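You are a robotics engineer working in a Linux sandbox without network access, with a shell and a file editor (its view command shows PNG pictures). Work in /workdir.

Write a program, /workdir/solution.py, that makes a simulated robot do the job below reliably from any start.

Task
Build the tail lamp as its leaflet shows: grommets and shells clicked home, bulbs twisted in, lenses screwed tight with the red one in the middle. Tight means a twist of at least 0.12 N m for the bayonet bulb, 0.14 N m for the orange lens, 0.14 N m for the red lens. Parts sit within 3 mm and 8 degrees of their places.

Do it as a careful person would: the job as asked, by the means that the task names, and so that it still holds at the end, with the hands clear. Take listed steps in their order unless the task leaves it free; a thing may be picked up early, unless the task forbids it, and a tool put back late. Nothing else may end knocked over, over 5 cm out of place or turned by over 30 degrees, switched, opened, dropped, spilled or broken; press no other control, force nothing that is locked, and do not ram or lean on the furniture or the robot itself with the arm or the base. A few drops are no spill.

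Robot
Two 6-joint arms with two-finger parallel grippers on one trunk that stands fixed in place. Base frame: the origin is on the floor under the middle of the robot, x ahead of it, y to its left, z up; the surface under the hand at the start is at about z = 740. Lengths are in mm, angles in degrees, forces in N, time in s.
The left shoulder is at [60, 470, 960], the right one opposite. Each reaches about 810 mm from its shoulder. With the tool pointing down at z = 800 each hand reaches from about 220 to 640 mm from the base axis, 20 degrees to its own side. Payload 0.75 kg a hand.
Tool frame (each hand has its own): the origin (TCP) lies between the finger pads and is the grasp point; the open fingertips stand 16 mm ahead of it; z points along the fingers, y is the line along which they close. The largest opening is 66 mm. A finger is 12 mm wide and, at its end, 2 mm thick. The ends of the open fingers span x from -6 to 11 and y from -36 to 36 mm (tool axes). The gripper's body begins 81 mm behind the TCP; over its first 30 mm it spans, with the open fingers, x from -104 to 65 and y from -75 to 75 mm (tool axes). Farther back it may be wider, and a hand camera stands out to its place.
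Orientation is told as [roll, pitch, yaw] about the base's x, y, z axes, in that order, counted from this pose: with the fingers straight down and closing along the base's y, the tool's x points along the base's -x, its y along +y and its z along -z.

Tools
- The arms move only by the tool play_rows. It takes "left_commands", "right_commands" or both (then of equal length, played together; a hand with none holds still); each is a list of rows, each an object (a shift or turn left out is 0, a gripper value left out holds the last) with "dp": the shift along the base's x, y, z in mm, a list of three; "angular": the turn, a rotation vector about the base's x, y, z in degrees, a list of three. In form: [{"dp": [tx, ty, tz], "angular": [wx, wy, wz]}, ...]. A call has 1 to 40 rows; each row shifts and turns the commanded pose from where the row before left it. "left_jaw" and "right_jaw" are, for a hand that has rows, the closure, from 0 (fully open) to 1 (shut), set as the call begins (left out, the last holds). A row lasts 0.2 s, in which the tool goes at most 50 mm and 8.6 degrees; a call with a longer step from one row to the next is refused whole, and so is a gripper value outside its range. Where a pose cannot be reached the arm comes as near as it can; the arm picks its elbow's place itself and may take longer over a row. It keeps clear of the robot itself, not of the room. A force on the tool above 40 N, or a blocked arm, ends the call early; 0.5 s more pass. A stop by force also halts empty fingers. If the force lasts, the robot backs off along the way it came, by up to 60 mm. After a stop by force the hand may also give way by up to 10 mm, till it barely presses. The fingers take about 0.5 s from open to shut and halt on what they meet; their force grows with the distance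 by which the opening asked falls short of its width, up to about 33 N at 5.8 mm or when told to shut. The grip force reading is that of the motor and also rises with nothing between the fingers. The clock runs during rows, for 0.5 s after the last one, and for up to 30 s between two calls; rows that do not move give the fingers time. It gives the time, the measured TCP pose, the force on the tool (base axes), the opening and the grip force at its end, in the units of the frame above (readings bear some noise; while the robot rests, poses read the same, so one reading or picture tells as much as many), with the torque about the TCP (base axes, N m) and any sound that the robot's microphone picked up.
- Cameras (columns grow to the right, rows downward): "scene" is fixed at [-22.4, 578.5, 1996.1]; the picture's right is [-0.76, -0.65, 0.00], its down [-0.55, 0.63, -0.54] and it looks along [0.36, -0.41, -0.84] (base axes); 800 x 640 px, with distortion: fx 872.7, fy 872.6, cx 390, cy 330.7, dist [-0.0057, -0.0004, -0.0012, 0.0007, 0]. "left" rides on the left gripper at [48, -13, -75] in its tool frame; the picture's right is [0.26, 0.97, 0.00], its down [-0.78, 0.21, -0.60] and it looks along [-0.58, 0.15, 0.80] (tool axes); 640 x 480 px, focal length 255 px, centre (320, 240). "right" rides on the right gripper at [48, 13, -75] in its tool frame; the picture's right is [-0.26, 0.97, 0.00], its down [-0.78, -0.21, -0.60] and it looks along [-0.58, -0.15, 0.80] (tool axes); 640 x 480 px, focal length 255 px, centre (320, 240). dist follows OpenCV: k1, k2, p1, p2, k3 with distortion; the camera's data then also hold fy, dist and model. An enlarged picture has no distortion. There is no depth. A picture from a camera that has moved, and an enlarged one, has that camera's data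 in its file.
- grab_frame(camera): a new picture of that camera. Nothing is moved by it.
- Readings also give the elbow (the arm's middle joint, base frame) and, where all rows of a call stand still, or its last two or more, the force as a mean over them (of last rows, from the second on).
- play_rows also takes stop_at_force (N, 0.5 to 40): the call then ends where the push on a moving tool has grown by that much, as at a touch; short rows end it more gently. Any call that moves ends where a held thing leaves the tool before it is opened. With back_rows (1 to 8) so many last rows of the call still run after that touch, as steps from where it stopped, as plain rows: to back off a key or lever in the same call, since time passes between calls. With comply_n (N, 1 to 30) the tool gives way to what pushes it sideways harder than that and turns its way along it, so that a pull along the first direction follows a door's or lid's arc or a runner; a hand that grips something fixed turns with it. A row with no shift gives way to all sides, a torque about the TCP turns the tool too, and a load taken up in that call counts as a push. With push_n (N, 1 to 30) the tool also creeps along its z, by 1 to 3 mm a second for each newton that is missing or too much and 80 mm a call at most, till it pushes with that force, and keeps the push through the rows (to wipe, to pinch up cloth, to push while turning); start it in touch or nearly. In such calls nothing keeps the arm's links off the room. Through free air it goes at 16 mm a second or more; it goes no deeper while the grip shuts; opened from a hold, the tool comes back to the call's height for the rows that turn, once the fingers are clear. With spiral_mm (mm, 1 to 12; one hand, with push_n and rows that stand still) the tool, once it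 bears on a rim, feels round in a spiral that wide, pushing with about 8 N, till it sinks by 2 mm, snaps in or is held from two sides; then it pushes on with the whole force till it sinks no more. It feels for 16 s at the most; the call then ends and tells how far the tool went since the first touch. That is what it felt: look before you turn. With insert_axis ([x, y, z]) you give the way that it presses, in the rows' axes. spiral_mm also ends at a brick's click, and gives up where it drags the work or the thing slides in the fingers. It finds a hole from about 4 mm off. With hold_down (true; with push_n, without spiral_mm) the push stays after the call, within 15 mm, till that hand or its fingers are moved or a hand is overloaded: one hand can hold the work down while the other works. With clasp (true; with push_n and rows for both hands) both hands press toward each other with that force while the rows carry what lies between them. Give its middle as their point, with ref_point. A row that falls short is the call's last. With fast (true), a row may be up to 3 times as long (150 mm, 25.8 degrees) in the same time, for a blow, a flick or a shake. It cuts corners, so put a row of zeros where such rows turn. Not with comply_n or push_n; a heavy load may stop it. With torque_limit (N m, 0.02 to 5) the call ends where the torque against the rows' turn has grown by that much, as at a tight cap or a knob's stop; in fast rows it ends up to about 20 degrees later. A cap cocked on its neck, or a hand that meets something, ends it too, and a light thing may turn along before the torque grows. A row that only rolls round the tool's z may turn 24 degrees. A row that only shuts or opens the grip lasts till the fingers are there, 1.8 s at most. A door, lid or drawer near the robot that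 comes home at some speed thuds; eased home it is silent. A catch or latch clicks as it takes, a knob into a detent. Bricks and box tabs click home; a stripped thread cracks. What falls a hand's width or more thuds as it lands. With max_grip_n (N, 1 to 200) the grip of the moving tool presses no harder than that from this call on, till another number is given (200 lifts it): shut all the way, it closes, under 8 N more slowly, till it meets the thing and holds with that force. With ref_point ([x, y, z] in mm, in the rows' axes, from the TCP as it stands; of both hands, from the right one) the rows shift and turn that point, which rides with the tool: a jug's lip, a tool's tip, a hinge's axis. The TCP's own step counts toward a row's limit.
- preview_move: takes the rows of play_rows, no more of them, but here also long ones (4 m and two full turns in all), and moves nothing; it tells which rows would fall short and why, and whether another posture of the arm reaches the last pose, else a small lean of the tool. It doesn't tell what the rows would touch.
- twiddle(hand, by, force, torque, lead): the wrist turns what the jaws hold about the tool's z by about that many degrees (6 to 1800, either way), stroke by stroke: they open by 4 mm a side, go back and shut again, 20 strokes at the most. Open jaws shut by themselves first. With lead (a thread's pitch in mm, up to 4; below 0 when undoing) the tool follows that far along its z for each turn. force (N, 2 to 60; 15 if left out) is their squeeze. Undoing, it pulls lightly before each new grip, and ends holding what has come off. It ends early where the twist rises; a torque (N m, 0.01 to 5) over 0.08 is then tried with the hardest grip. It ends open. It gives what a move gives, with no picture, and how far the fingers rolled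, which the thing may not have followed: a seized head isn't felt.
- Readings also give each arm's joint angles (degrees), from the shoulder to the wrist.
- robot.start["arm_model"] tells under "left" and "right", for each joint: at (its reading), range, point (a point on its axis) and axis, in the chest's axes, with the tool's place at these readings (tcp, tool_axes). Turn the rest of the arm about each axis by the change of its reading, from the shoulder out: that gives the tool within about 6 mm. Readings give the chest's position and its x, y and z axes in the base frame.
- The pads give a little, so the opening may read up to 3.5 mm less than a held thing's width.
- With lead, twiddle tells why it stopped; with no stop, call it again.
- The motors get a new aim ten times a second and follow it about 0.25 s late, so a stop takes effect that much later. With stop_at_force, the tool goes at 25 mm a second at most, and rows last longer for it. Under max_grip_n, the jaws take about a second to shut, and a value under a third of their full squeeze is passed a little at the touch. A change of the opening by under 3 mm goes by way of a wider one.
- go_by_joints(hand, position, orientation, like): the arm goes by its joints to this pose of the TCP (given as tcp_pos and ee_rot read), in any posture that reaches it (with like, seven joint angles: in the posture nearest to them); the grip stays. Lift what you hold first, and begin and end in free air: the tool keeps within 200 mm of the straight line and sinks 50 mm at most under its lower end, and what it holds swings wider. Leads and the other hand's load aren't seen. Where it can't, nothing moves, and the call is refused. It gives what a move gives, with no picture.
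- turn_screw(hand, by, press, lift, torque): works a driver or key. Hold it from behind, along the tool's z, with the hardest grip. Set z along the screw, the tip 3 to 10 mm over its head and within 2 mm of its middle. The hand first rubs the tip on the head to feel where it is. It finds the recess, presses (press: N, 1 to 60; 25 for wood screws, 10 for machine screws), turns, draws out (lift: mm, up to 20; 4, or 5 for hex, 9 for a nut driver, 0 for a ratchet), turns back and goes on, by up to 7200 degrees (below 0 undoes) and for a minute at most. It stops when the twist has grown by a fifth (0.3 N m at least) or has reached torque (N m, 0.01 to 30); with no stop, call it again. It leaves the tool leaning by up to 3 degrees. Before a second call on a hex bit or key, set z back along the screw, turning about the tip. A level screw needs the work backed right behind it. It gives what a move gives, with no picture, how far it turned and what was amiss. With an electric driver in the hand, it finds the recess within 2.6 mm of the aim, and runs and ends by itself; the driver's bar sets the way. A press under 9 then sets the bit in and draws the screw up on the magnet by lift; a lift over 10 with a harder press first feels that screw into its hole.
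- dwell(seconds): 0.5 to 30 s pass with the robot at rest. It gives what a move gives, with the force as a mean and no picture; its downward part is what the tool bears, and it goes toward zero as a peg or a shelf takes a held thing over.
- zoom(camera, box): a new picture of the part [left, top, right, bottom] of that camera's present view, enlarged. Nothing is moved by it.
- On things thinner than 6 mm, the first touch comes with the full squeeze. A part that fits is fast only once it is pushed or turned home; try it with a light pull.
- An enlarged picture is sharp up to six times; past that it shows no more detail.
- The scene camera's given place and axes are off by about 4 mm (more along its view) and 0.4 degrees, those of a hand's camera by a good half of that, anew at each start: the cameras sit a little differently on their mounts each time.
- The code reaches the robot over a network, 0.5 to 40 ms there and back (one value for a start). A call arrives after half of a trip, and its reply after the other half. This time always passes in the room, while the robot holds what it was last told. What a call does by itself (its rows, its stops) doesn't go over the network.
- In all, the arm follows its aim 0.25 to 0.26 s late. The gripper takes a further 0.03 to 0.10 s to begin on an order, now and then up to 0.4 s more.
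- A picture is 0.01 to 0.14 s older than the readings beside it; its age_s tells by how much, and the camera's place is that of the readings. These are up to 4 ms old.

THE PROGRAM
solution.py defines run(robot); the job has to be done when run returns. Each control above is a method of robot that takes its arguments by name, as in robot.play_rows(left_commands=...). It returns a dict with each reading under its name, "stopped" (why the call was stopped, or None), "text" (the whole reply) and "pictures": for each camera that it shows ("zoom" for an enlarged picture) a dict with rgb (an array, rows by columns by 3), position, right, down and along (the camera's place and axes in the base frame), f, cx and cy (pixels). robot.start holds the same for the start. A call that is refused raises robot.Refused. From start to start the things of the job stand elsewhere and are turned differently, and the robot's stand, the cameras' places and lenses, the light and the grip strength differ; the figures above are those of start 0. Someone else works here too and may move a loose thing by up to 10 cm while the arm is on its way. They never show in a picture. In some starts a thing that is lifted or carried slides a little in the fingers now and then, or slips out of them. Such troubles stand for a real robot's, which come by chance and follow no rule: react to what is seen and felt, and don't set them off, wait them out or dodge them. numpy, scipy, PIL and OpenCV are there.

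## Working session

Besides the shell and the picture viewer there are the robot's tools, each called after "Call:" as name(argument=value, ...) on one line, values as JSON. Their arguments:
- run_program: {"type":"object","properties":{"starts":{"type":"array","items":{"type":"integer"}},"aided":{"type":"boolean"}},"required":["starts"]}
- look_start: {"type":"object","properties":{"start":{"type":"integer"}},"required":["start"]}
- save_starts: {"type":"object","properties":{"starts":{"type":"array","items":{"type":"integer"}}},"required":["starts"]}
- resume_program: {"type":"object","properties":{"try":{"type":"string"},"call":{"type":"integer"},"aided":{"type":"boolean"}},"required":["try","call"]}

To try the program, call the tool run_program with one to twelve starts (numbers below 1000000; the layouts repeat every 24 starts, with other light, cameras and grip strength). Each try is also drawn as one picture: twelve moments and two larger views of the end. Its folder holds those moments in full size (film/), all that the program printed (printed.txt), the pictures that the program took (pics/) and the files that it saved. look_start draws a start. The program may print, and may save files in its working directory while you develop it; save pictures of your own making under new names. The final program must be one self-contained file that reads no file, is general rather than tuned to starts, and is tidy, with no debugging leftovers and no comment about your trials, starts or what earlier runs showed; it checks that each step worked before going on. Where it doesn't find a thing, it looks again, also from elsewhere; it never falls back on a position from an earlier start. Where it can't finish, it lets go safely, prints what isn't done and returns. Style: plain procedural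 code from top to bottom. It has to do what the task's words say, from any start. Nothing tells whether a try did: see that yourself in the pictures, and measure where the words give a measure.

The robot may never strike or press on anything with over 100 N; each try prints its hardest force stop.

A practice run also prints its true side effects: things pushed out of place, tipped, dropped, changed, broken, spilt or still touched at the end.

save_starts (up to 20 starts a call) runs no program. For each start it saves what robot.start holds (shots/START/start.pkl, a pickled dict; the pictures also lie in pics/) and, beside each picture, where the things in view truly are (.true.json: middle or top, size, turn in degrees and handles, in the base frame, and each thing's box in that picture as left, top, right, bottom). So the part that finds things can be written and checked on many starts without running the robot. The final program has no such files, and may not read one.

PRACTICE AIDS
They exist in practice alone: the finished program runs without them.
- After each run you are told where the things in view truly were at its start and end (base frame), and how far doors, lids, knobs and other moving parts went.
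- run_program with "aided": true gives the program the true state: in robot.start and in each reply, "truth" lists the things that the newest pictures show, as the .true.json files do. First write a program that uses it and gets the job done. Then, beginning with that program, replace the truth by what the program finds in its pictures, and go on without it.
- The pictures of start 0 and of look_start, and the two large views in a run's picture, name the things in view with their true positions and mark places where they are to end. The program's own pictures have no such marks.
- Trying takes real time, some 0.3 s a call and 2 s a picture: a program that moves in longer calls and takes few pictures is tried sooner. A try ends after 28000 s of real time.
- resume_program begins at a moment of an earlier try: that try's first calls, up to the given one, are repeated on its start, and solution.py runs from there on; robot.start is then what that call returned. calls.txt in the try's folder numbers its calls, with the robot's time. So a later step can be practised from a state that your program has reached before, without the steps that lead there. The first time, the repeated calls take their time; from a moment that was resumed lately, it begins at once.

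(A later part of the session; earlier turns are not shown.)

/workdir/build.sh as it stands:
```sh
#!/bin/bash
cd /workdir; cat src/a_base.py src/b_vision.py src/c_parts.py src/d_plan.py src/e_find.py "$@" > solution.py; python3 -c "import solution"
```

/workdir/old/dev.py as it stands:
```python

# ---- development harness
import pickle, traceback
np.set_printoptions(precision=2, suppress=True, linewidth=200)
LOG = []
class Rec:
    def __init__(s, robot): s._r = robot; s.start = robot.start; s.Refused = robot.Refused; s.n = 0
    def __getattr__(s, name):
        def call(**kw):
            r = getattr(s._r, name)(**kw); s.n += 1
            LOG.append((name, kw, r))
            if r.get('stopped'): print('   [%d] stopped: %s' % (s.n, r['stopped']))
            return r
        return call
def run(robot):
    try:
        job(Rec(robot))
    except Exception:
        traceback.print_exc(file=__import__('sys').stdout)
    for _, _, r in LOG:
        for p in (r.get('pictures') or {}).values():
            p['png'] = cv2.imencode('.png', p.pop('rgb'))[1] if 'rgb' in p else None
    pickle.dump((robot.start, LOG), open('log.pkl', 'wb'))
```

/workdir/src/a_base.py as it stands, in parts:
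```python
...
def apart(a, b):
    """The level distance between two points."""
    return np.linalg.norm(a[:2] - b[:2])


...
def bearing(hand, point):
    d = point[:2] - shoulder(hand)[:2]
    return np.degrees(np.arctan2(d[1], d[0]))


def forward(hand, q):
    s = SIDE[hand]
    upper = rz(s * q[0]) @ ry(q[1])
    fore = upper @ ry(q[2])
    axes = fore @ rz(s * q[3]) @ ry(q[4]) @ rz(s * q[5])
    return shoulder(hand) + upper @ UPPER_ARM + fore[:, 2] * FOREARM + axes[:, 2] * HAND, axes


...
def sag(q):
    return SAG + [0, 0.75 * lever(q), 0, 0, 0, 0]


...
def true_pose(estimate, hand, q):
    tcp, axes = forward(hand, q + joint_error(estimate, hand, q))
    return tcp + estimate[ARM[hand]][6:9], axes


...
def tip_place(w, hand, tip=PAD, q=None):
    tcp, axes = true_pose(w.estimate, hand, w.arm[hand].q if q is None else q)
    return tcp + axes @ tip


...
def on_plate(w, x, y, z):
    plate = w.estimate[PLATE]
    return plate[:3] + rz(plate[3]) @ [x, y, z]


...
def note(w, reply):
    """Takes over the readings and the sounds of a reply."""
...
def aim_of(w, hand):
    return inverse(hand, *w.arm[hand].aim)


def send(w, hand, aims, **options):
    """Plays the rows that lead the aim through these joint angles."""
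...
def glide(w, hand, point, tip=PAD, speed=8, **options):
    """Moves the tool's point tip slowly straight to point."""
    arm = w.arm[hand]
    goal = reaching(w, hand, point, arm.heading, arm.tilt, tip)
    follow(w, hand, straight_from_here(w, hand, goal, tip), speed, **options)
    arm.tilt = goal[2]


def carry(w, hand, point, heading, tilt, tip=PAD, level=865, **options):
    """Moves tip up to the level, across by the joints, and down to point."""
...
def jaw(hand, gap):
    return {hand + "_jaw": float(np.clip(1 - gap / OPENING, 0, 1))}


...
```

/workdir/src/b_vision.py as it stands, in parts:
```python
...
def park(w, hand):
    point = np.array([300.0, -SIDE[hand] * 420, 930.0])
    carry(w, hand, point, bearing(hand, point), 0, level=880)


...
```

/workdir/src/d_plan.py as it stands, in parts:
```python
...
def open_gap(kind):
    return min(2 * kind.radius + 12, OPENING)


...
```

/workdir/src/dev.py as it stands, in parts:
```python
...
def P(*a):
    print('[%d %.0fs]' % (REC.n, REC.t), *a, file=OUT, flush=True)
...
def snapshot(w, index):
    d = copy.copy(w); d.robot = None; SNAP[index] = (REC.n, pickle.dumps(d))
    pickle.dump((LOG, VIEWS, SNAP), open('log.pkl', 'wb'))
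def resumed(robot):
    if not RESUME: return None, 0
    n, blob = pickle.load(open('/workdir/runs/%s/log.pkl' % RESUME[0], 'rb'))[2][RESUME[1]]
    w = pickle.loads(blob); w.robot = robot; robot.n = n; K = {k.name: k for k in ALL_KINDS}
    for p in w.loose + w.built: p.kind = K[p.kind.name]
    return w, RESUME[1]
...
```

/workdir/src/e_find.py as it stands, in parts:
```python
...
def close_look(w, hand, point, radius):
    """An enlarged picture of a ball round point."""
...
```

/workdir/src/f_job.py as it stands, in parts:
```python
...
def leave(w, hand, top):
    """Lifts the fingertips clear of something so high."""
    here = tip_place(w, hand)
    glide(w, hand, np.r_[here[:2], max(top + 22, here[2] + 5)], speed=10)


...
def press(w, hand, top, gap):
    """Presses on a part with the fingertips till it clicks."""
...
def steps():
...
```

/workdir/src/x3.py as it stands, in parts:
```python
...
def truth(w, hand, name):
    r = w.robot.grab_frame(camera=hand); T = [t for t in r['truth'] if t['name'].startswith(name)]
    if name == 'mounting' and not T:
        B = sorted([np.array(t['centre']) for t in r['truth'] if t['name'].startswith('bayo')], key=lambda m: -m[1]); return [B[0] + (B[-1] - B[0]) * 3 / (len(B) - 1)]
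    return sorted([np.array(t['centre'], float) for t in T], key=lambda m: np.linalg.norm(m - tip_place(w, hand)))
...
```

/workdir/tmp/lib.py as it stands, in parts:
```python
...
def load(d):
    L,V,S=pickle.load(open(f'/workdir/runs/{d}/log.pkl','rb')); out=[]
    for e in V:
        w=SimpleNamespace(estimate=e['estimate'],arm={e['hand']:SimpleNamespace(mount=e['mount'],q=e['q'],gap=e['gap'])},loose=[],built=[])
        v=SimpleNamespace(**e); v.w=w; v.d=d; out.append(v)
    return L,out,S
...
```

```bash
cd /workdir && ls runs | tail -8; ls runs/024_start1 runs/024_start1/film; ls runs/024_start1/pics | tail -5; grep -v "sink\|  push" runs/024_start1/notes.txt | tail -75 | cut -c1-190
```

```text
023_start2
023_start5
023_start6
023_start7
023_start8
024_start1
024_start2
024_start5
runs/024_start1:
calls.txt
film
film.png
log.pkl
notes.txt
pics
printed.txt
solution.py

runs/024_start1/film:
00_0s.png
01_41s.png
02_72s.png
03_115s.png
04_163s.png
05_205s.png
06_284s.png
07_350s.png
08_487s.png
09_671s.png
10_745s.png
11_844s.png
676_zoom.png
695_zoom.json
695_zoom.png
696_zoom.json
696_zoom.png
[503 623s] ==== STEP 13 fit_part reflector -82.0
[505 626s] locate reflector right tilt 8 [ 545.2 -149.1  740.1] [-1.3 -1.2  0.1] merit 1.54 TRUE [546.0, -145.0, 747.0] tilt 0
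[512 634s] at part True [0.8 0.1 1. ] 0.9
[513 636s] shut 41.9 [0.3 0.3 0.9] 0.4
[516 641s] plate 0.98 [ 0.1  0.1 -0.2] tilt 8.0 q [43.1 52.8 46.6  1.4 71.4 -3.1]
[517 641s] held reflector [ 4.  -0.2 13.1  8.1  0.1] change [-0.1 -0.2  0.2  0.1  0.1] merit 1.37
[524 647s] held reflector [ 3.9 -0.1 13.1  8.   0.3] change [-0.   0.   0.1 -0.1  0.2] merit 1.38
[529 652s] HEARD pop
[532 655s] seated? reflector [-0.3 -0.2  0.4] merit 1.48 TRUE [495.0, -57.0, 800.0] tilt 0
[540 663s] HEARD snap
[542 666s] ==== STEP 14 fit_part bulb 82.0
[544 671s] locate bulb right tilt 41 [ 420.6 -317.3  744.6] [-0.5  2.5  0.6] merit 1.42 TRUE [422.0, -271.0, 762.0] tilt 0
[548 675s] at part True [ 0.3 -0.3  0.8] 1.9
[549 677s] shut 17.4 [0.4 0.4 0.6] 1.7
[552 684s] plate 0.95 [-0.  -0.1  0.4] tilt 41.0 q [52.6 59.5 40.1  1.6 38.6 -3.5]
[553 684s] held bulb [ 5.7 -0.2 10.5 41.7  1.6] change [ 1.3 -0.2 -1.6  0.7  1.6] merit 1.24
[558 689s] held bulb [ 5.9 -0.2 10.1 41.9  1.6] change [ 0.2  0.1 -0.5  0.2  0. ] merit 1.27
[568 698s] seated? bulb [0.8 1.1 1. ] merit 1.34 TRUE [420.0, -226.0, 762.0] tilt 0
[568 698s] ==== STEP 15 fit_part bulb 0.0
[570 703s] locate bulb right tilt 23 [ 417.7 -226.9  743.6] [-1.   2.9 -0.4] merit 1.25 TRUE [420.0, -226.0, 762.0] tilt 0
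[575 709s] at part True [-0.5  0.4 -0.1] 0.5
[576 710s] shut 17.1 [-0.7  0.2 -0.2] 0.7
[579 717s] plate 0.94 [ 0.   0.  -0.3] tilt 23.0 q [48.4 54.4 43.3  1.2 58.2 -3.3]
[580 717s] held bulb [ 5.7 -0.1  9.8 21.8  0.4] change [ 2.  -0.1 -2.  -1.2  0.4] merit 1.38
[586 722s] held bulb [ 5.8 -0.1  9.6 21.7  0.2] change [ 0.1 -0.  -0.2 -0.2 -0.2] merit 1.38
[595 731s] seated? bulb [0.9 1.  0.5] merit 1.36 TRUE [495.0, 25.0, 810.0] tilt 0
[595 731s] ==== STEP 16 fit_part bulb -82.0
[597 735s] locate bulb right tilt 8 [ 417.7 -274.1  744.5] [-2.4  0.7  0.5] merit 1.32 TRUE [420.0, -271.0, 762.0] tilt 0
[602 741s] at part True [ 0.1 -0.2  0.1] 0.4
[603 742s] shut 17.3 [-0.4 -0.5  0.2] 0.2
[606 748s] plate 0.93 [-0.1  0.1 -0. ] tilt 8.0 q [43.3 51.6 46.2  0.9 73.1 -3. ]
[607 748s] held bulb [ 3.9 -0.1 11.8  7.4  0.1] change [ 0.7 -0.1 -0.4 -0.6  0.1] merit 1.47
[614 754s] held bulb [ 3.9 -0.1 12.   7.4  0.3] change [-0.   0.   0.1 -0.1  0.2] merit 1.40
[623 763s] seated? bulb [-0.   0.1  2.1] merit 1.40 TRUE [495.0, -57.0, 810.0] tilt 0
[623 763s] ==== STEP 17 tighten bulb -82.0
[625 766s] twist bulb -82.0 right 5 plate 0.96 [-0.2  0.8  0.1]
[626 766s] seated? bulb [-0.1  0.5  2.2] merit 1.52 TRUE [495.0, -57.0, 810.0] tilt 0
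[630 772s]  shut [-0.1 -0.5 -0. ] 17.5 -0.1
[631 774s]   turn 10.0 [-0.  -0.2 -0.1] -0.3 -0.01
[632 776s]   turn 20.0 [ 0.2 -0.  -0.1] -0.1 0.02
[633 777s]   turn 30.0 [ 0.8 -0.3 -0.7] 9.1 0.01
[634 779s]   turn 40.0 [ 1.  -0.4 -1. ] 11.9 0.01
[635 781s]   turn 50.0 [ 0.8 -0.4 -0.9] 7.6 0.04
[636 783s]   turn 60.0 [ 0.9 -0.6 -1.1] 8.6 0.11
[637 784s]   turn 70.0 [ 0.8 -0.9 -1.1] 5.6 0.14
[638 786s]   turn 80.0 [ 0.8 -1.4 -1.5] 5.8 0.16
[639 788s]   turn 90.0 [ 0.3 -1.5 -1.8] 5.8 0.2
[641 791s] ==== STEP 18 tighten bulb 0.0
[644 801s] twist bulb 0.0 left 16 plate 0.91 [0.3 0.2 0.1]
[645 801s] seated? bulb [1.5 0.5 0.1] merit 1.33 TRUE [495.0, 25.0, 810.0] tilt 0
[649 807s]  shut [ 0.6  0.3 -3.7] 17.4 -0.5
[650 809s]   turn 10.0 [-0.2 -0.3 -0.8] 4.5 0.03
[651 810s]   turn 20.0 [ 0.2 -0.5 -0.9] 4.7 0.06
[652 812s]   turn 30.0 [-0.2 -0.5 -0.9] 0.6 0.04
[653 814s]   turn 40.0 [ 0.2 -0.4 -1.3] 2.6 0.0
[654 816s]   turn 50.0 [ 0.3 -0.4 -1.6] 5.4 -0.01
[655 817s]   turn 60.0 [ 0.3 -0.7 -1.8] 6.1 0.0
[656 819s]   turn 70.0 [ 0.2 -0.7 -2.1] 6.8 0.07
[657 821s]   turn 80.0 [-0.  -0.5 -2.4] 6.1 0.13
[658 823s]   turn 90.0 [-0.  -0.4 -2.5] 7.5 0.18
[659 825s]   turn 100.0 [-0.1 -0.6 -2.5] 6.7 0.2
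[660 826s] HEARD pop
Traceback (most recent call last):
  File "solution.py", line 1306, in run
    _job(REC)
    ~~~~^^^^^
  File "solution.py", line 1260, in job
    step(w, *arguments)
    ~~~~^^^^^^^^^^^^^^^
  File "solution.py", line 1219, in tighten
    reseat(w, hand, kind, seat, since)
    ~~~~~~^^^^^^^^^^^^^^^^^^^^^^^^^^^^
  File "solution.py", line 1147, in reseat
    raise Trouble("a shell has come loose")
<run_path>.Trouble: a shell has come loose
```

View /workdir/start0/pics/000_scene.png

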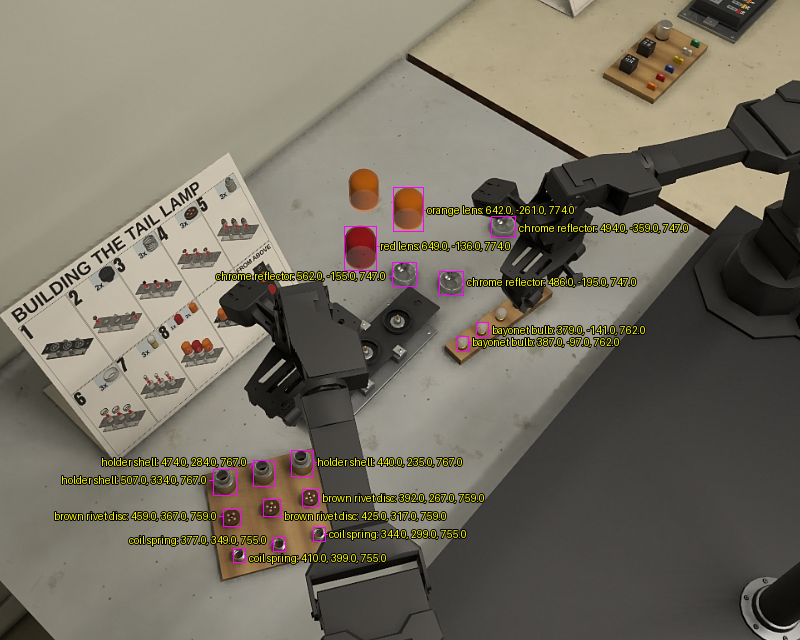

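View /workdir/runs/024_start1/film.png

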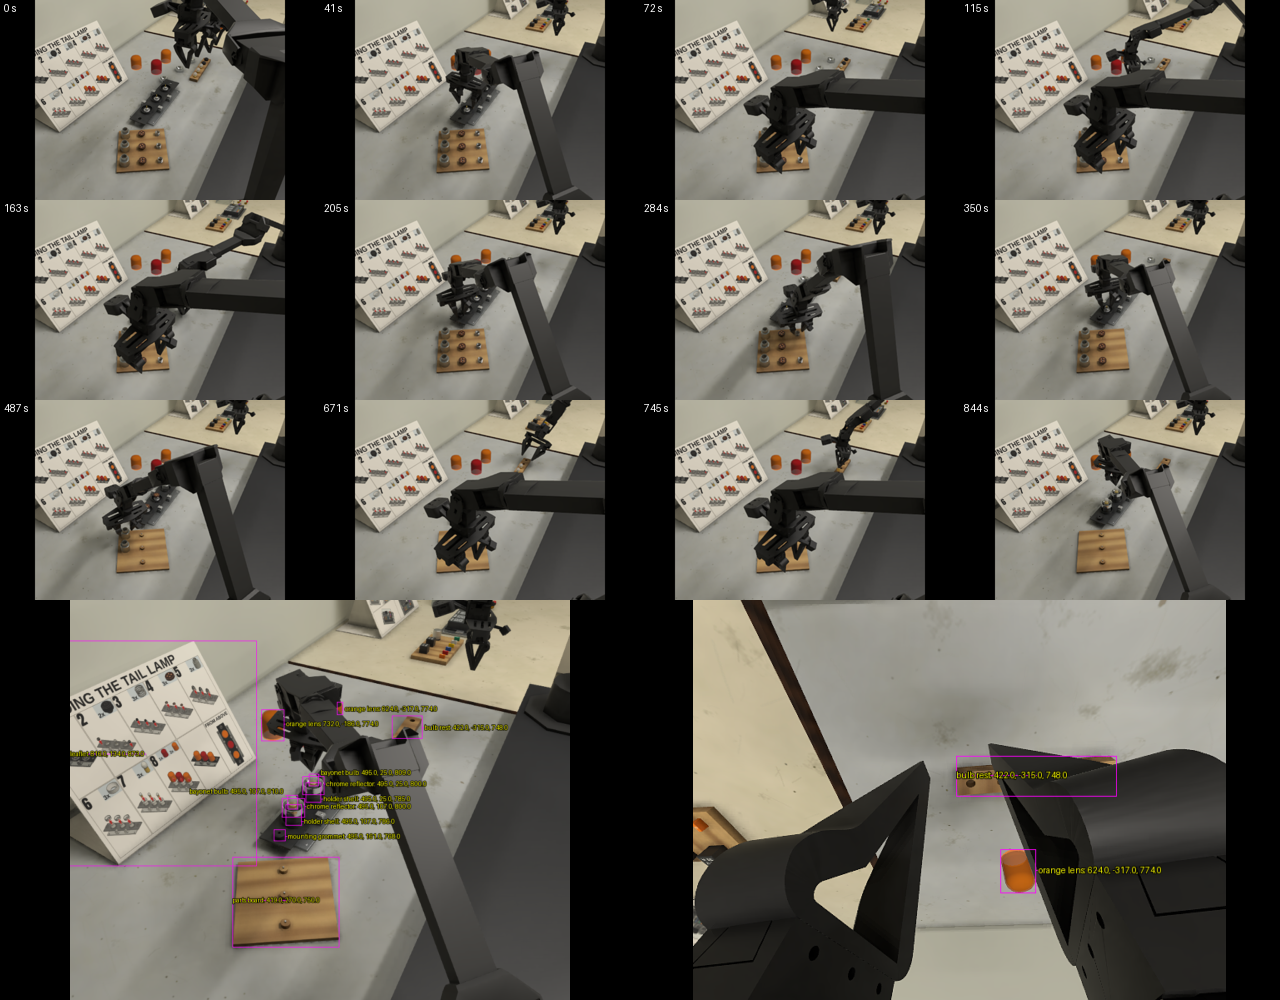

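```bash
cd /workdir && sed -n '/STEP 13/,/STEP 14/p' runs/024_start1/notes.txt | cut -c1-150; echo; sed -n '/HEARD pop/,$p' runs/024_start1/notes.txt | tail -40 | head -26 | cut -c1-150; echo START5; sed -n '/STEP 14/,$p' runs/024_start5/notes.txt | cut -c1-170 | head -60
```

```text
[503 623s] ==== STEP 13 fit_part reflector -82.0
[505 626s] locate reflector right tilt 8 [ 545.2 -149.1  740.1] [-1.3 -1.2  0.1] merit 1.54 TRUE [546.0, -145.0, 747.0] tilt 0
[512 634s] at part True [0.8 0.1 1. ] 0.9
[513 636s] shut 41.9 [0.3 0.3 0.9] 0.4
[516 641s] plate 0.98 [ 0.1  0.1 -0.2] tilt 8.0 q [43.1 52.8 46.6  1.4 71.4 -3.1]
[517 641s] held reflector [ 4.  -0.2 13.1  8.1  0.1] change [-0.1 -0.2  0.2  0.1  0.1] merit 1.37
[524 647s] held reflector [ 3.9 -0.1 13.1  8.   0.3] change [-0.   0.   0.1 -0.1  0.2] merit 1.38
[524 647s]   sink [-0.2  0.1  7.9] 0.1 41.9
[525 648s]   sink [0.7 1.2 7.9] 1.4 41.9
[526 649s]   sink [0.1 0.6 6.4] 2.2 41.9
[527 650s]   sink [0.4 0.5 6.2] 4.2 41.9
[528 651s]   sink [1.2 0.8 5.5] 4.7 41.9
[529 652s] HEARD pop
[529 652s]   sink [ 0.1 -0.6 -0.7] 0.9 41.8
[532 655s] seated? reflector [-0.3 -0.2  0.4] merit 1.48 TRUE [495.0, -57.0, 800.0] tilt 0
[537 660s]   sink [-0.1 -0.1  2.1] 0.7 38.9
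[538 661s]   sink [0.3 0.3 2.1] 1.0 38.9
[539 662s]   sink [1.6 1.3 1.9] 1.7 38.9
[540 663s] HEARD snap
[540 663s]   sink [1.  0.6 2.2] 2.2 38.9
[541 664s]   sink [1.1 0.7 2. ] 8.5 38.9
[542 666s] ==== STEP 14 fit_part bulb 82.0

[645 801s] seated? bulb [1.5 0.5 0.1] merit 1.33 TRUE [495.0, 25.0, 810.0] tilt 0
[649 807s]  shut [ 0.6  0.3 -3.7] 17.4 -0.5
[650 809s]   turn 10.0 [-0.2 -0.3 -0.8] 4.5 0.03
[651 810s]   turn 20.0 [ 0.2 -0.5 -0.9] 4.7 0.06
[652 812s]   turn 30.0 [-0.2 -0.5 -0.9] 0.6 0.04
[653 814s]   turn 40.0 [ 0.2 -0.4 -1.3] 2.6 0.0
[654 816s]   turn 50.0 [ 0.3 -0.4 -1.6] 5.4 -0.01
[655 817s]   turn 60.0 [ 0.3 -0.7 -1.8] 6.1 0.0
[656 819s]   turn 70.0 [ 0.2 -0.7 -2.1] 6.8 0.07
[657 821s]   turn 80.0 [-0.  -0.5 -2.4] 6.1 0.13
[658 823s]   turn 90.0 [-0.  -0.4 -2.5] 7.5 0.18
[659 825s]   turn 100.0 [-0.1 -0.6 -2.5] 6.7 0.2
[660 826s] HEARD pop
[664 831s]   sink [-0.4  0.3  1.9] -0.4 0.2
[665 832s]   sink [-0.4  0.3  1.9] 0.7 0.2
[666 833s]   sink [-0.3  0.3  1.4] -0.2 0.2
[667 833s]   sink [-0.1  0.4  0.9] 0.8 0.2
[668 834s]   sink [-0.1  0.4  0.9] 2.9 0.2
[669 835s]   sink [0.  0.4 0.8] 3.4 0.2
[670 836s]   sink [0.1 0.3 0.8] 4.2 0.2
[671 836s]   sink [0.2 0.3 0.8] 5.6 0.2
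[672 837s]   sink [0.2 0.3 0.7] 6.8 0.2
[673 838s]   push [ 0.4  0.3 62.2] 12.3
[674 839s]   push [ 0.4  0.1 62.1] 12.6
[675 840s]   push [ 0.5  0.2 62. ] 14.3
[676 842s]   push [ 0.6  0.2 62. ] 16.0
START5
[674 784s] ==== STEP 14 fit_part bulb 82.0
[677 795s] locate bulb left tilt 14 [393.7 -66.5 743.4] [ 2.  -0.3 -0.6] merit 1.42 TRUE [395.0, -61.0, 762.0] tilt 0
[681 799s] at part True [ 0.1  0.7 -0.1] 0.5
[682 801s] shut 17.1 [ 0.7 -0.   2.6] -1.0
[685 806s] plate 0.96 [-0.  -0.1  0.5] tilt 14.0 q [39.9 38.8 71.5 -0.4 55.   0.9]
[686 806s] held bulb [ 1.6 -0.1 11.2 15.8  1.8] change [-3.1 -0.1 -3.2  1.8  1.8] merit 0.96
[693 812s] held bulb [ 1.2 -0.  11.8 16.5  1.1] change [-0.3  0.1  0.6  0.8 -0.7] merit 0.93
[693 812s]   sink [ 0.1  0.4 10.5] -2.5 17.1
[694 813s]   sink [0.  0.3 9. ] 1.9 16.8
[695 814s]   sink [ 1.3 -0.6  6.5] 1.9 16.8
[696 815s] HEARD pop
[696 815s]   sink [ 1.7 -0.1  5.3] 1.7 17.1
[697 816s]   sink [0.9 0.9 0.5] 1.9 17.2
[700 819s] seated? bulb [ 0.6 -0.6  0.7] merit 1.37 TRUE [495.0, 107.0, 810.0] tilt 0
[702 821s]   sink [0.2 0.3 4.5] 0.4 0.5
[703 822s]   sink [ 0.7 -0.3  3.8] 1.3 0.5
[704 823s]   sink [ 0.9 -0.8  3.1] 4.1 0.5
[705 824s]   sink [ 1. -1.  3.] 7.8 0.5
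[706 825s]   push [ 1.8 81.  64.5] 10.5
[707 826s]   push [ 2.  80.9 64.4] 13.0
[708 827s]   push [ 2.  80.9 64.4] 17.6
[709 829s]   push [ 2.  80.9 64.3] 19.8
Traceback (most recent call last):
  File "solution.py", line 1306, in run
    _job(REC)
    ~~~~^^^^^
  File "solution.py", line 1260, in job
    step(w, *arguments)
    ~~~~^^^^^^^^^^^^^^^
  File "solution.py", line 1165, in fit_part
    reseat(w, hand, kind, seat, since)
    ~~~~~~^^^^^^^^^^^^^^^^^^^^^^^^^^^^
  File "solution.py", line 1147, in reseat
    raise Trouble("a shell has come loose")
<run_path>.Trouble: a shell has come loose
```

```bash
cd /workdir && cat runs/024_start1/printed.txt | cut -c1-1500; cat > tmp/q1.py <<'E'
from lib import *
L,V,S=load('024_start1')
for n,name,kw,r in L:
    if 628<=n<=662 and name=='play_rows':
        h='left' if 'left_commands' in kw else 'right'
        print(n,h,kw.get(h+'_commands'),kw.get(h+'_jaw'),np.array(r[h+'_contact_force']),np.array(r[h+'_moment']),r[h+'_finger_gap'],r[h+'_grasp_force'],r.get('heard'),np.array(r[h+'_tcp_pos']))
print(V[-1].truth[:3])
print({k:v[0] for k,v in S.items()})
E
cd tmp && python3 q1.py
```

```text
<run_path>.Trouble: a shell has come loose
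628 right 2 None [-1.8 -0.6  0.6] [-0.04  0.06  0.04] 31.1 0.0 None [495.5 -53.6 829.7]
629 right 1 None [1.4 1.8 0.6] [-0.06  0.07  0.04] 31.1 0.1 None [496.1 -52.8 829.7]
630 right 5 1.0 [ 1.5  1.6 -0.1] [-0.08  0.03 -0.02] 17.5 22.4 None [495.7 -53.1 829.7]
631 right 6 None [ 2.6  3.  -0.3] [ 0.2  -0.06 -0.01] 17.5 22.9 None [496.  -53.3 829.6]
632 right 6 None [ 6.6  5.9 -0.1] [-0.04 -0.05  0.02] 17.5 22.4 None [496.5 -53.3 829.6]
633 right 6 None [2.8 2.2 9.1] [-0.02 -0.02  0.01] 17.5 22.0 None [497.5 -53.7 828.9]
634 right 6 None [ 3.3  3.2 11.9] [-0.15  0.06  0.01] 17.5 22.5 None [498.  -54.  828.6]
635 right 6 None [2.1 1.6 7.6] [0.   0.06 0.04] 17.5 22.1 None [498.  -54.3 828.6]
636 right 6 None [2.7 0.5 8.6] [-0.03  0.02  0.11] 17.5 21.8 None [498.2 -54.8 828.4]
637 right 6 None [-1.6 -2.8  5.6] [0.07 0.02 0.14] 17.5 22.7 None [498.3 -55.4 828.3]
638 right 6 None [-4.4 -4.4  5.8] [ 0.11 -0.01  0.16] 17.5 22.5 None [498.4 -56.2 827.8]
639 right 7 None [-5.  -6.   5.8] [ 0.21 -0.01  0.2 ] 17.5 23.0 None [497.9 -56.6 827.5]
640 right 3 0.5303030303030303 [ 5.9  4.8 -1.9] [-0.04  0.04  0.01] 31.3 0.0 None [496.4 -56.7 826.2]
641 right 8 None [ 3.3  3.1 -2. ] [-0.02 -0.06 -0.01] 31.3 0.2 None [494.7 -57.5 857.9]
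642 right 22 None [3.2 1.  0.7] [-0.05  0.06  0.02] 31.3 0.0 None [ 305.9 -414.8  941.9]
643 left 23 0.0 [-5.3  5.6  0.1] [-0.02 -0.02 -0.03] 66.0 0.1 None [492.5  26.7 858.5]
646 left 7 0.5303030303030303 [ 0.9 -1.1  2.3] [0.08 0.11 0.05] 31.0 0.0 None [493.2  26.7 832.9]
647 left 2 None [-6.5  7.5  0.6] [0.01 0.1  0.02] 31.0 0.0 None [493.1  27.4 827.2]
648 left 2 None [-3.9  4.1  0.3] [0.03 0.07 0.02] 31.0 0.0 None [494.7  25.4 827.5]
649 left 5 1.0 [-1.6  2.9 -0.5] [-0.07 -0.14 -0.07] 17.4 22.5 None [495.5  25.6 826. ]
650 left 6 None [ 7.8 -8.6  4.5] [ 0.09 -0.01  0.03] 17.4 23.1 None [495.3  25.1 824.9]
651 left 6 None [ 7.2 -7.5  4.7] [0.18 0.09 0.06] 17.4 22.4 None [495.6  24.7 824.5]
652 left 6 None [ 3.7 -2.4  0.6] [-0.11 -0.15  0.04] 17.4 22.4 None [495.   24.5 824.3]
653 left 6 None [ 8.9 -8.9  2.6] [0.05 0.12 0.  ] 17.4 22.6 None [495.1  24.4 823.6]
654 left 6 None [-2.5  2.4  5.4] [-0.14 -0.14 -0.01] 17.4 22.1 None [495.   24.2 823.1]
655 left 6 None [-2.4  2.5  6.1] [-0.18 -0.08  0.  ] 17.4 21.6 None [494.7  23.8 822.7]
656 left 6 None [-3.4  2.8  6.8] [-0.11 -0.15  0.07] 17.4 22.2 None [494.4  23.8 822.3]
657 left 6 None [-2.6  3.6  6.1] [-0.1  -0.12  0.13] 17.5 22.6 None [493.9  24.  821.9]
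658 left 7 None [ 1.9 -2.8  7.5] [0.09 0.1  0.18] 17.5 23.0 None [493.7  24.2 821.7]
659 left 7 None [-5.   3.7  6.7] [-0.03 -0.19  0.2 ] 17.3 21.8 None [493.5  24.1 821.7]
660 left 3 0.5303030303030303 [-1.1 -0.1 -0.8] [-0.1  -0.09  0.05] 30.8 0.0 pop [492.6  25.2 821.3]
661 left 8 None [-0.1 -1.6 -2. ] [-0.04 -0.12  0.02] 31.1 0.0 None [490.5  26.9 852. ]
662 left 5 1.0 [-6.7  5.3  0.6] [-0.04 -0.09  0.06] 0.2 23.3 None [491.4  26.6 846.9]
[{'name': 'coil spring', 'centre': [495.0, 107.0, 777.0], 'size': [18.0, 18.0, 14.0], 'yaw': -63.0, 'tilt': 0, 'foot_top_z': [770.0, 784.0]}, {'name': 'brown rivet disc', 'centre': [495.0, -57.0, 787.0], 'size': [26.0, 26.0, 6.0], 'yaw': -131.0, 'tilt': 0, 'foot_top_z': [784.0, 790.0]}, {'name': 'chrome reflector', 'centre': [495.0, -57.0, 800.0], 'size': [43.0, 43.0, 14.0], 'yaw': -53.0, 'tilt': 0, 'foot_top_z': [793.0, 807.0]}]
{0: 39, 1: 81, 2: 171, 3: 208, 4: 251, 5: 276, 6: 303, 7: 330, 8: 354, 9: 385, 10: 416, 11: 450, 12: 478, 13: 503, 14: 542, 15: 568, 16: 595, 17: 623, 18: 641}
```

```bash
cd /workdir && grep -l "left the tool" runs/*/notes.txt runs/*/calls.txt runs/*/printed.txt 2>/dev/null; ls runs | tr '\n' ' '; echo; sed -n '/STEP 4/,$p' runs/024_start2/notes.txt | cut -c1-170 | head -40; tail -5 runs/024_start2/calls.txt; ls runs/024_start2/film
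```

```text
runs/024_start2/notes.txt
runs/024_start2/printed.txt
003_start4 004_start14 005_start4 006_start4 007_start15 007_start21 007_start4 007_start9 008_start21 009_start15 009_start9 010_start9 011_start0 011_start3 011_start9 012_start9 013_start9 014_start9 015_start9 016_start0 016_start9 017_start0 017_start21 017_start9 018_start0 018_start21 018_start9 019_start0 019_start21 019_start9 020_start9 021_start9 022_start0 023_start1 023_start10 023_start11 023_start12 023_start15 023_start16 023_start18 023_start2 023_start5 023_start6 023_start7 023_start8 024_start1 024_start2 024_start5 
[210 278s] ==== STEP 4 fit_part spring 82.0
[212 282s] locate spring left tilt 2 [385.2 352.4 745. ] [ 1.   0.1 -3. ] merit 1.56 TRUE [383.0, 350.0, 755.0] tilt 0
[217 288s] at part True [-0.6  0.3 -0.3] 1.1
[218 289s] shut 0.0 [-0.9  0.1 -0.7] 0.4
[222 295s] locate spring left tilt 2 [390.8 352.4 748. ] [5.6 0.  0. ] merit 0.02 TRUE [422.0, 327.0, 755.0] tilt 0
[225 298s] locate spring left tilt 2 [424.7 328.8 746.5] [-0.1 -0.4 -1.5] merit 1.47 TRUE [422.0, 327.0, 755.0] tilt 0
[229 303s] at part True [-0.4 -0.4  0.7] 2.1
[230 305s] shut 16.5 [-1.8 -0.  -0.4] 0.6
[232 309s] STOPPED stopped in row 9 (left hand): the held thing left the tool; the commanded pose is now the measured one
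Traceback (most recent call last):
  File "solution.py", line 1306, in run
    _job(REC)
    ~~~~^^^^^
  File "solution.py", line 1260, in job
    step(w, *arguments)
    ~~~~^^^^^^^^^^^^^^^
  File "solution.py", line 1155, in fit_part
    insert(w, hand, seat)
    ~~~~~~^^^^^^^^^^^^^^^
  File "solution.py", line 1102, in insert
    bring_over(w, hand, on_plate(w, *seat), kind.entry - kind.seat + 20)
    ~~~~~~~~~~^^^^^^^^^^^^^^^^^^^^^^^^^^^^^^^^^^^^^^^^^^^^^^^^^^^^^^^^^^
  File "solution.py", line 1031, in bring_over
    carry(w, hand, *reaching(w, hand, goal + rise * UP, heading, tilt, held.tip), held.tip, level=level_over(w))
    ~~~~~^^^^^^^^^^^^^^^^^^^^^^^^^^^^^^^^^^^^^^^^^^^^^^^^^^^^^^^^^^^^^^^^^^^^^^^^^^^^^^^^^^^^^^^^^^^^^^^^^^^^^^^
  File "solution.py", line 267, in carry
    follow(w, hand, np.vstack([up, across, down]), 28, **options)
    ~~~~~~^^^^^^^^^^^^^^^^^^^^^^^^^^^^^^^^^^^^^^^^^^^^^^^^^^^^^^^
  File "solution.py", line 223, in follow
    send(w, hand, aims, **options)
    ~~~~^^^^^^^^^^^^^^^^^^^^^^^^^^
  File "solution.py", line 200, in send
    raise Trouble(reply["stopped"])
<run_path>.Trouble: stopped in row 9 (left hand): the held thing left the tool; the commanded pose is now the measured one
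228 302.5 s play_rows
229 303.2 s play_rows
230 304.8 s play_rows
231 306.9 s play_rows
232 309.2 s play_rows
00_0s.png
01_22s.png
02_41s.png
03_70s.png
04_90s.png
05_107s.png
06_126s.png
07_150s.png
08_181s.png
09_230s.png
10_271s.png
11_309s.png
```

View /workdir/runs/024_start2/film.png

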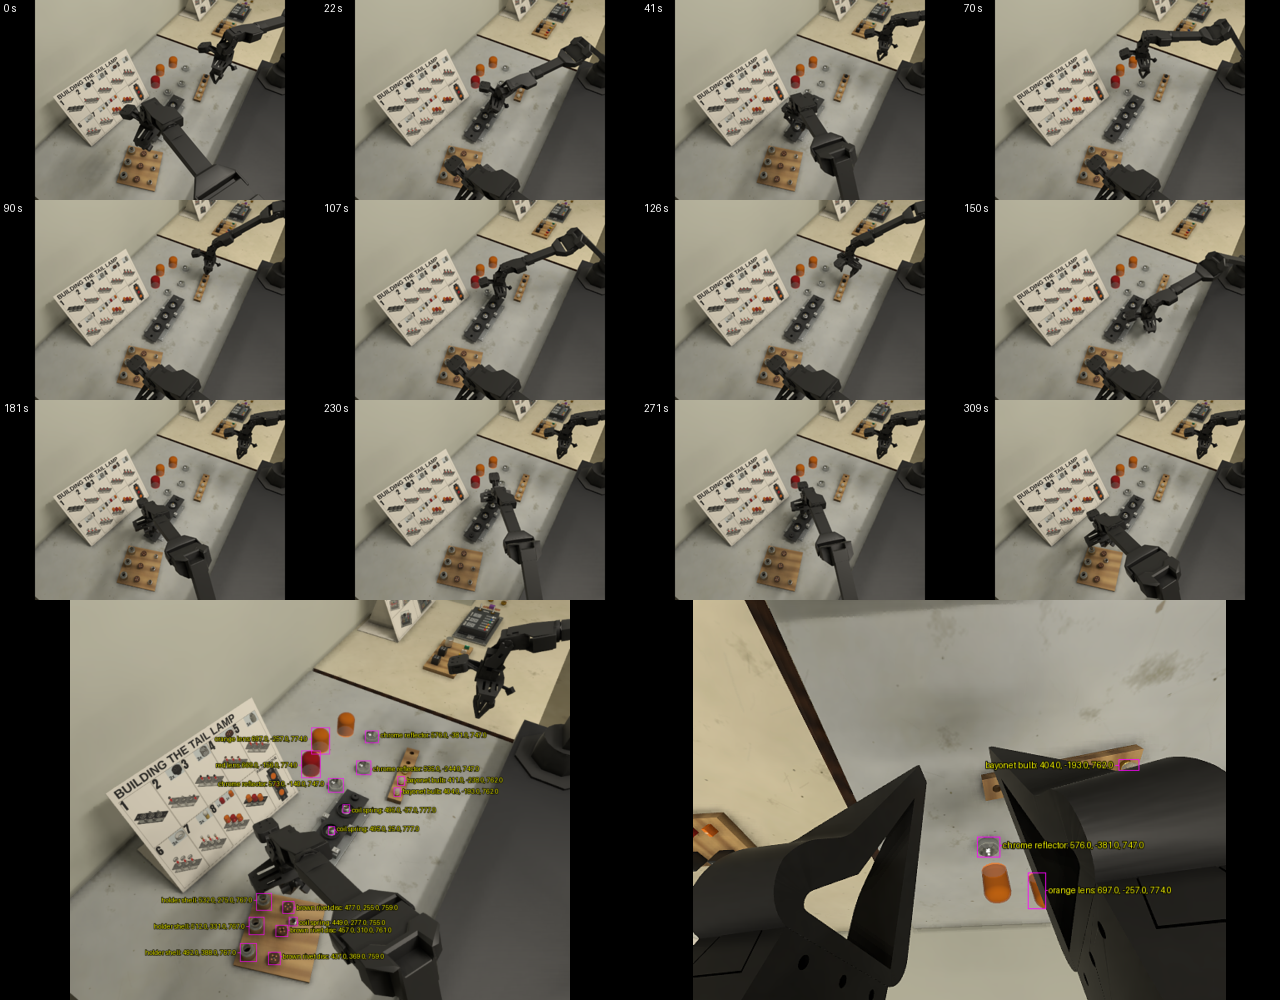

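```bash
cd /workdir && cat > src/x6.py <<'E'

RESUME = ('024_start1', 18)
def show(w, hand, y, tag):
    close_look(w, hand, on_plate(w, 0, y, 35), 38)
    P('TRUTH', tag, [(t['name'].split()[-1], t['centre'], t['yaw'], t['tilt'], t['foot_top_z']) for t in REC.truth if apart(np.array(t['centre']), on_plate(w, 0, y, 0)) < 20])
def let_go(w, hand, kind):
    send(w, hand, [aim_of(w, hand)] * 3, **jaw(hand, open_gap(kind)))
    w.arm[hand].held = None
def job(robot):
    w, first = resumed(robot); robot.n = 660
    note(w, robot.start); w.working = hand = 'left'; arm = w.arm[hand]
    w.arm['right'].aim = w.arm['right'].pose
    tcp, axes = true_pose(w.estimate, hand, arm.q)
    arm.tilt = 16; arm.heading = np.degrees(np.arctan2(axes[1, 2], axes[0, 2]))
    arm.aim = forward(hand, arm.q - sag(arm.q))
    show(w, hand, 0, 'after pop')
    leave(w, hand, 828)
    try:
        glide(w, hand, tip_place(w, hand) + [10, 0, 25], stop_at_force=0.5)
    except Trouble: pass
    pR = w.arm['right']; pR.aim = forward('right', pR.q - sag(pR.q))
    carry(w, hand, on_plate(w, 0, 0, 85), bearing(hand, on_plate(w, 0, 0, 0)), 16, level=850, **jaw(hand, 39.5))
    show(w, hand, 0, 'hover')
    P('press', press(w, hand, on_plate(w, 0, 0, 41), 39.5))
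    leave(w, hand, 828)
    show(w, hand, 0, 'pressed')
    for index, (step, *arguments) in list(enumerate(steps()))[18:]:
        snapshot(w, index)
        P('==== STEP', index, step.__name__, arguments[0].name, arguments[1])
        try:
            step(w, *arguments)
        except Trouble as e:
            P('TROUBLE', e)
            if w.arm[w.working].held: raise
        show(w, w.working, arguments[1], 'done')
    park(w, w.working)
E
./build.sh src/f_job.py src/x6.py src/dev.py
```

```text
(no output)
```

Call:
resume_program(try="024_start1", call=660, aided=true)

```text
start 1: the program ran to its end; ended at 1398 s after 368 calls; force stops 0; side effects: none; picture: runs/025_start1/film.png
truly, at the start (base frame, mm): coil spring middle [338.0, 288.0, 755.0], turned -57.0 degrees; brown rivet disc middle [386.0, 320.0, 759.0], turned -57.0 degrees; chrome reflector middle [546.0, -145.0, 747.0], turned -91.0 degrees; coil spring middle [370.0, 238.0, 755.0], turned 13.0 degrees; brown rivet disc middle [419.0, 269.0, 759.0], turned -32.0 degrees; chrome reflector middle [520.0, -267.0, 747.0], turned -75.0 degrees; coil spring middle [403.0, 188.0, 755.0], turned 83.0 degrees; brown rivet disc middle [452.0, 219.0, 759.0], turned -7.0 degrees; chrome reflector middle [503.0, -381.0, 747.0], turned -59.0 degrees; holder shell middle [435.0, 351.0, 767.0], turned -57.0 degrees; bayonet bulb middle [420.0, -227.0, 762.0], turned -88.0 degrees; orange lens middle [732.0, -186.0, 774.0], turned -85.0 degrees; holder shell middle [468.0, 301.0, 767.0], turned -57.0 degrees; bayonet bulb middle [422.0, -272.0, 762.0], turned -88.0 degrees; red lens middle [618.0, -197.0, 774.0], turned -97.0 degrees; holder shell middle [500.0, 251.0,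 767.0], turned -57.0 degrees
truly, at the end (base frame, mm): coil spring middle [495.0, 107.0, 777.0], turned -63.0 degrees; brown rivet disc middle [495.0, -57.0, 787.0], turned -131.0 degrees; chrome reflector middle [495.0, -58.0, 800.0], turned -53.0 degrees; coil spring middle [495.0, -56.0, 777.0], turned -52.0 degrees; brown rivet disc middle [495.0, 107.0, 787.0], turned -72.0 degrees; chrome reflector middle [495.0, 25.0, 800.0], turned -88.0 degrees; coil spring middle [495.0, 25.0, 777.0], turned 78.0 degrees; brown rivet disc middle [495.0, 25.0, 787.0], turned -46.0 degrees; chrome reflector middle [495.0, 107.0, 800.0], turned -50.0 degrees; holder shell middle [495.0, -57.0, 786.0], turned -41.0 degrees; bayonet bulb middle [495.0, 25.0, 809.0], turned 151.0 degrees; orange lens middle [495.0, -57.0, 800.0], turned -24.0 degrees; holder shell middle [495.0, 107.0, 786.0], turned -73.0 degrees; bayonet bulb middle [495.0, -57.0, 809.0], turned -146.0 degrees; holder shell middle [495.0, 25.0, 786.0], turned -75.0 degrees; bayonet bulb middle [496.0, 137.0, 808.0], turned -161.0 degrees
```

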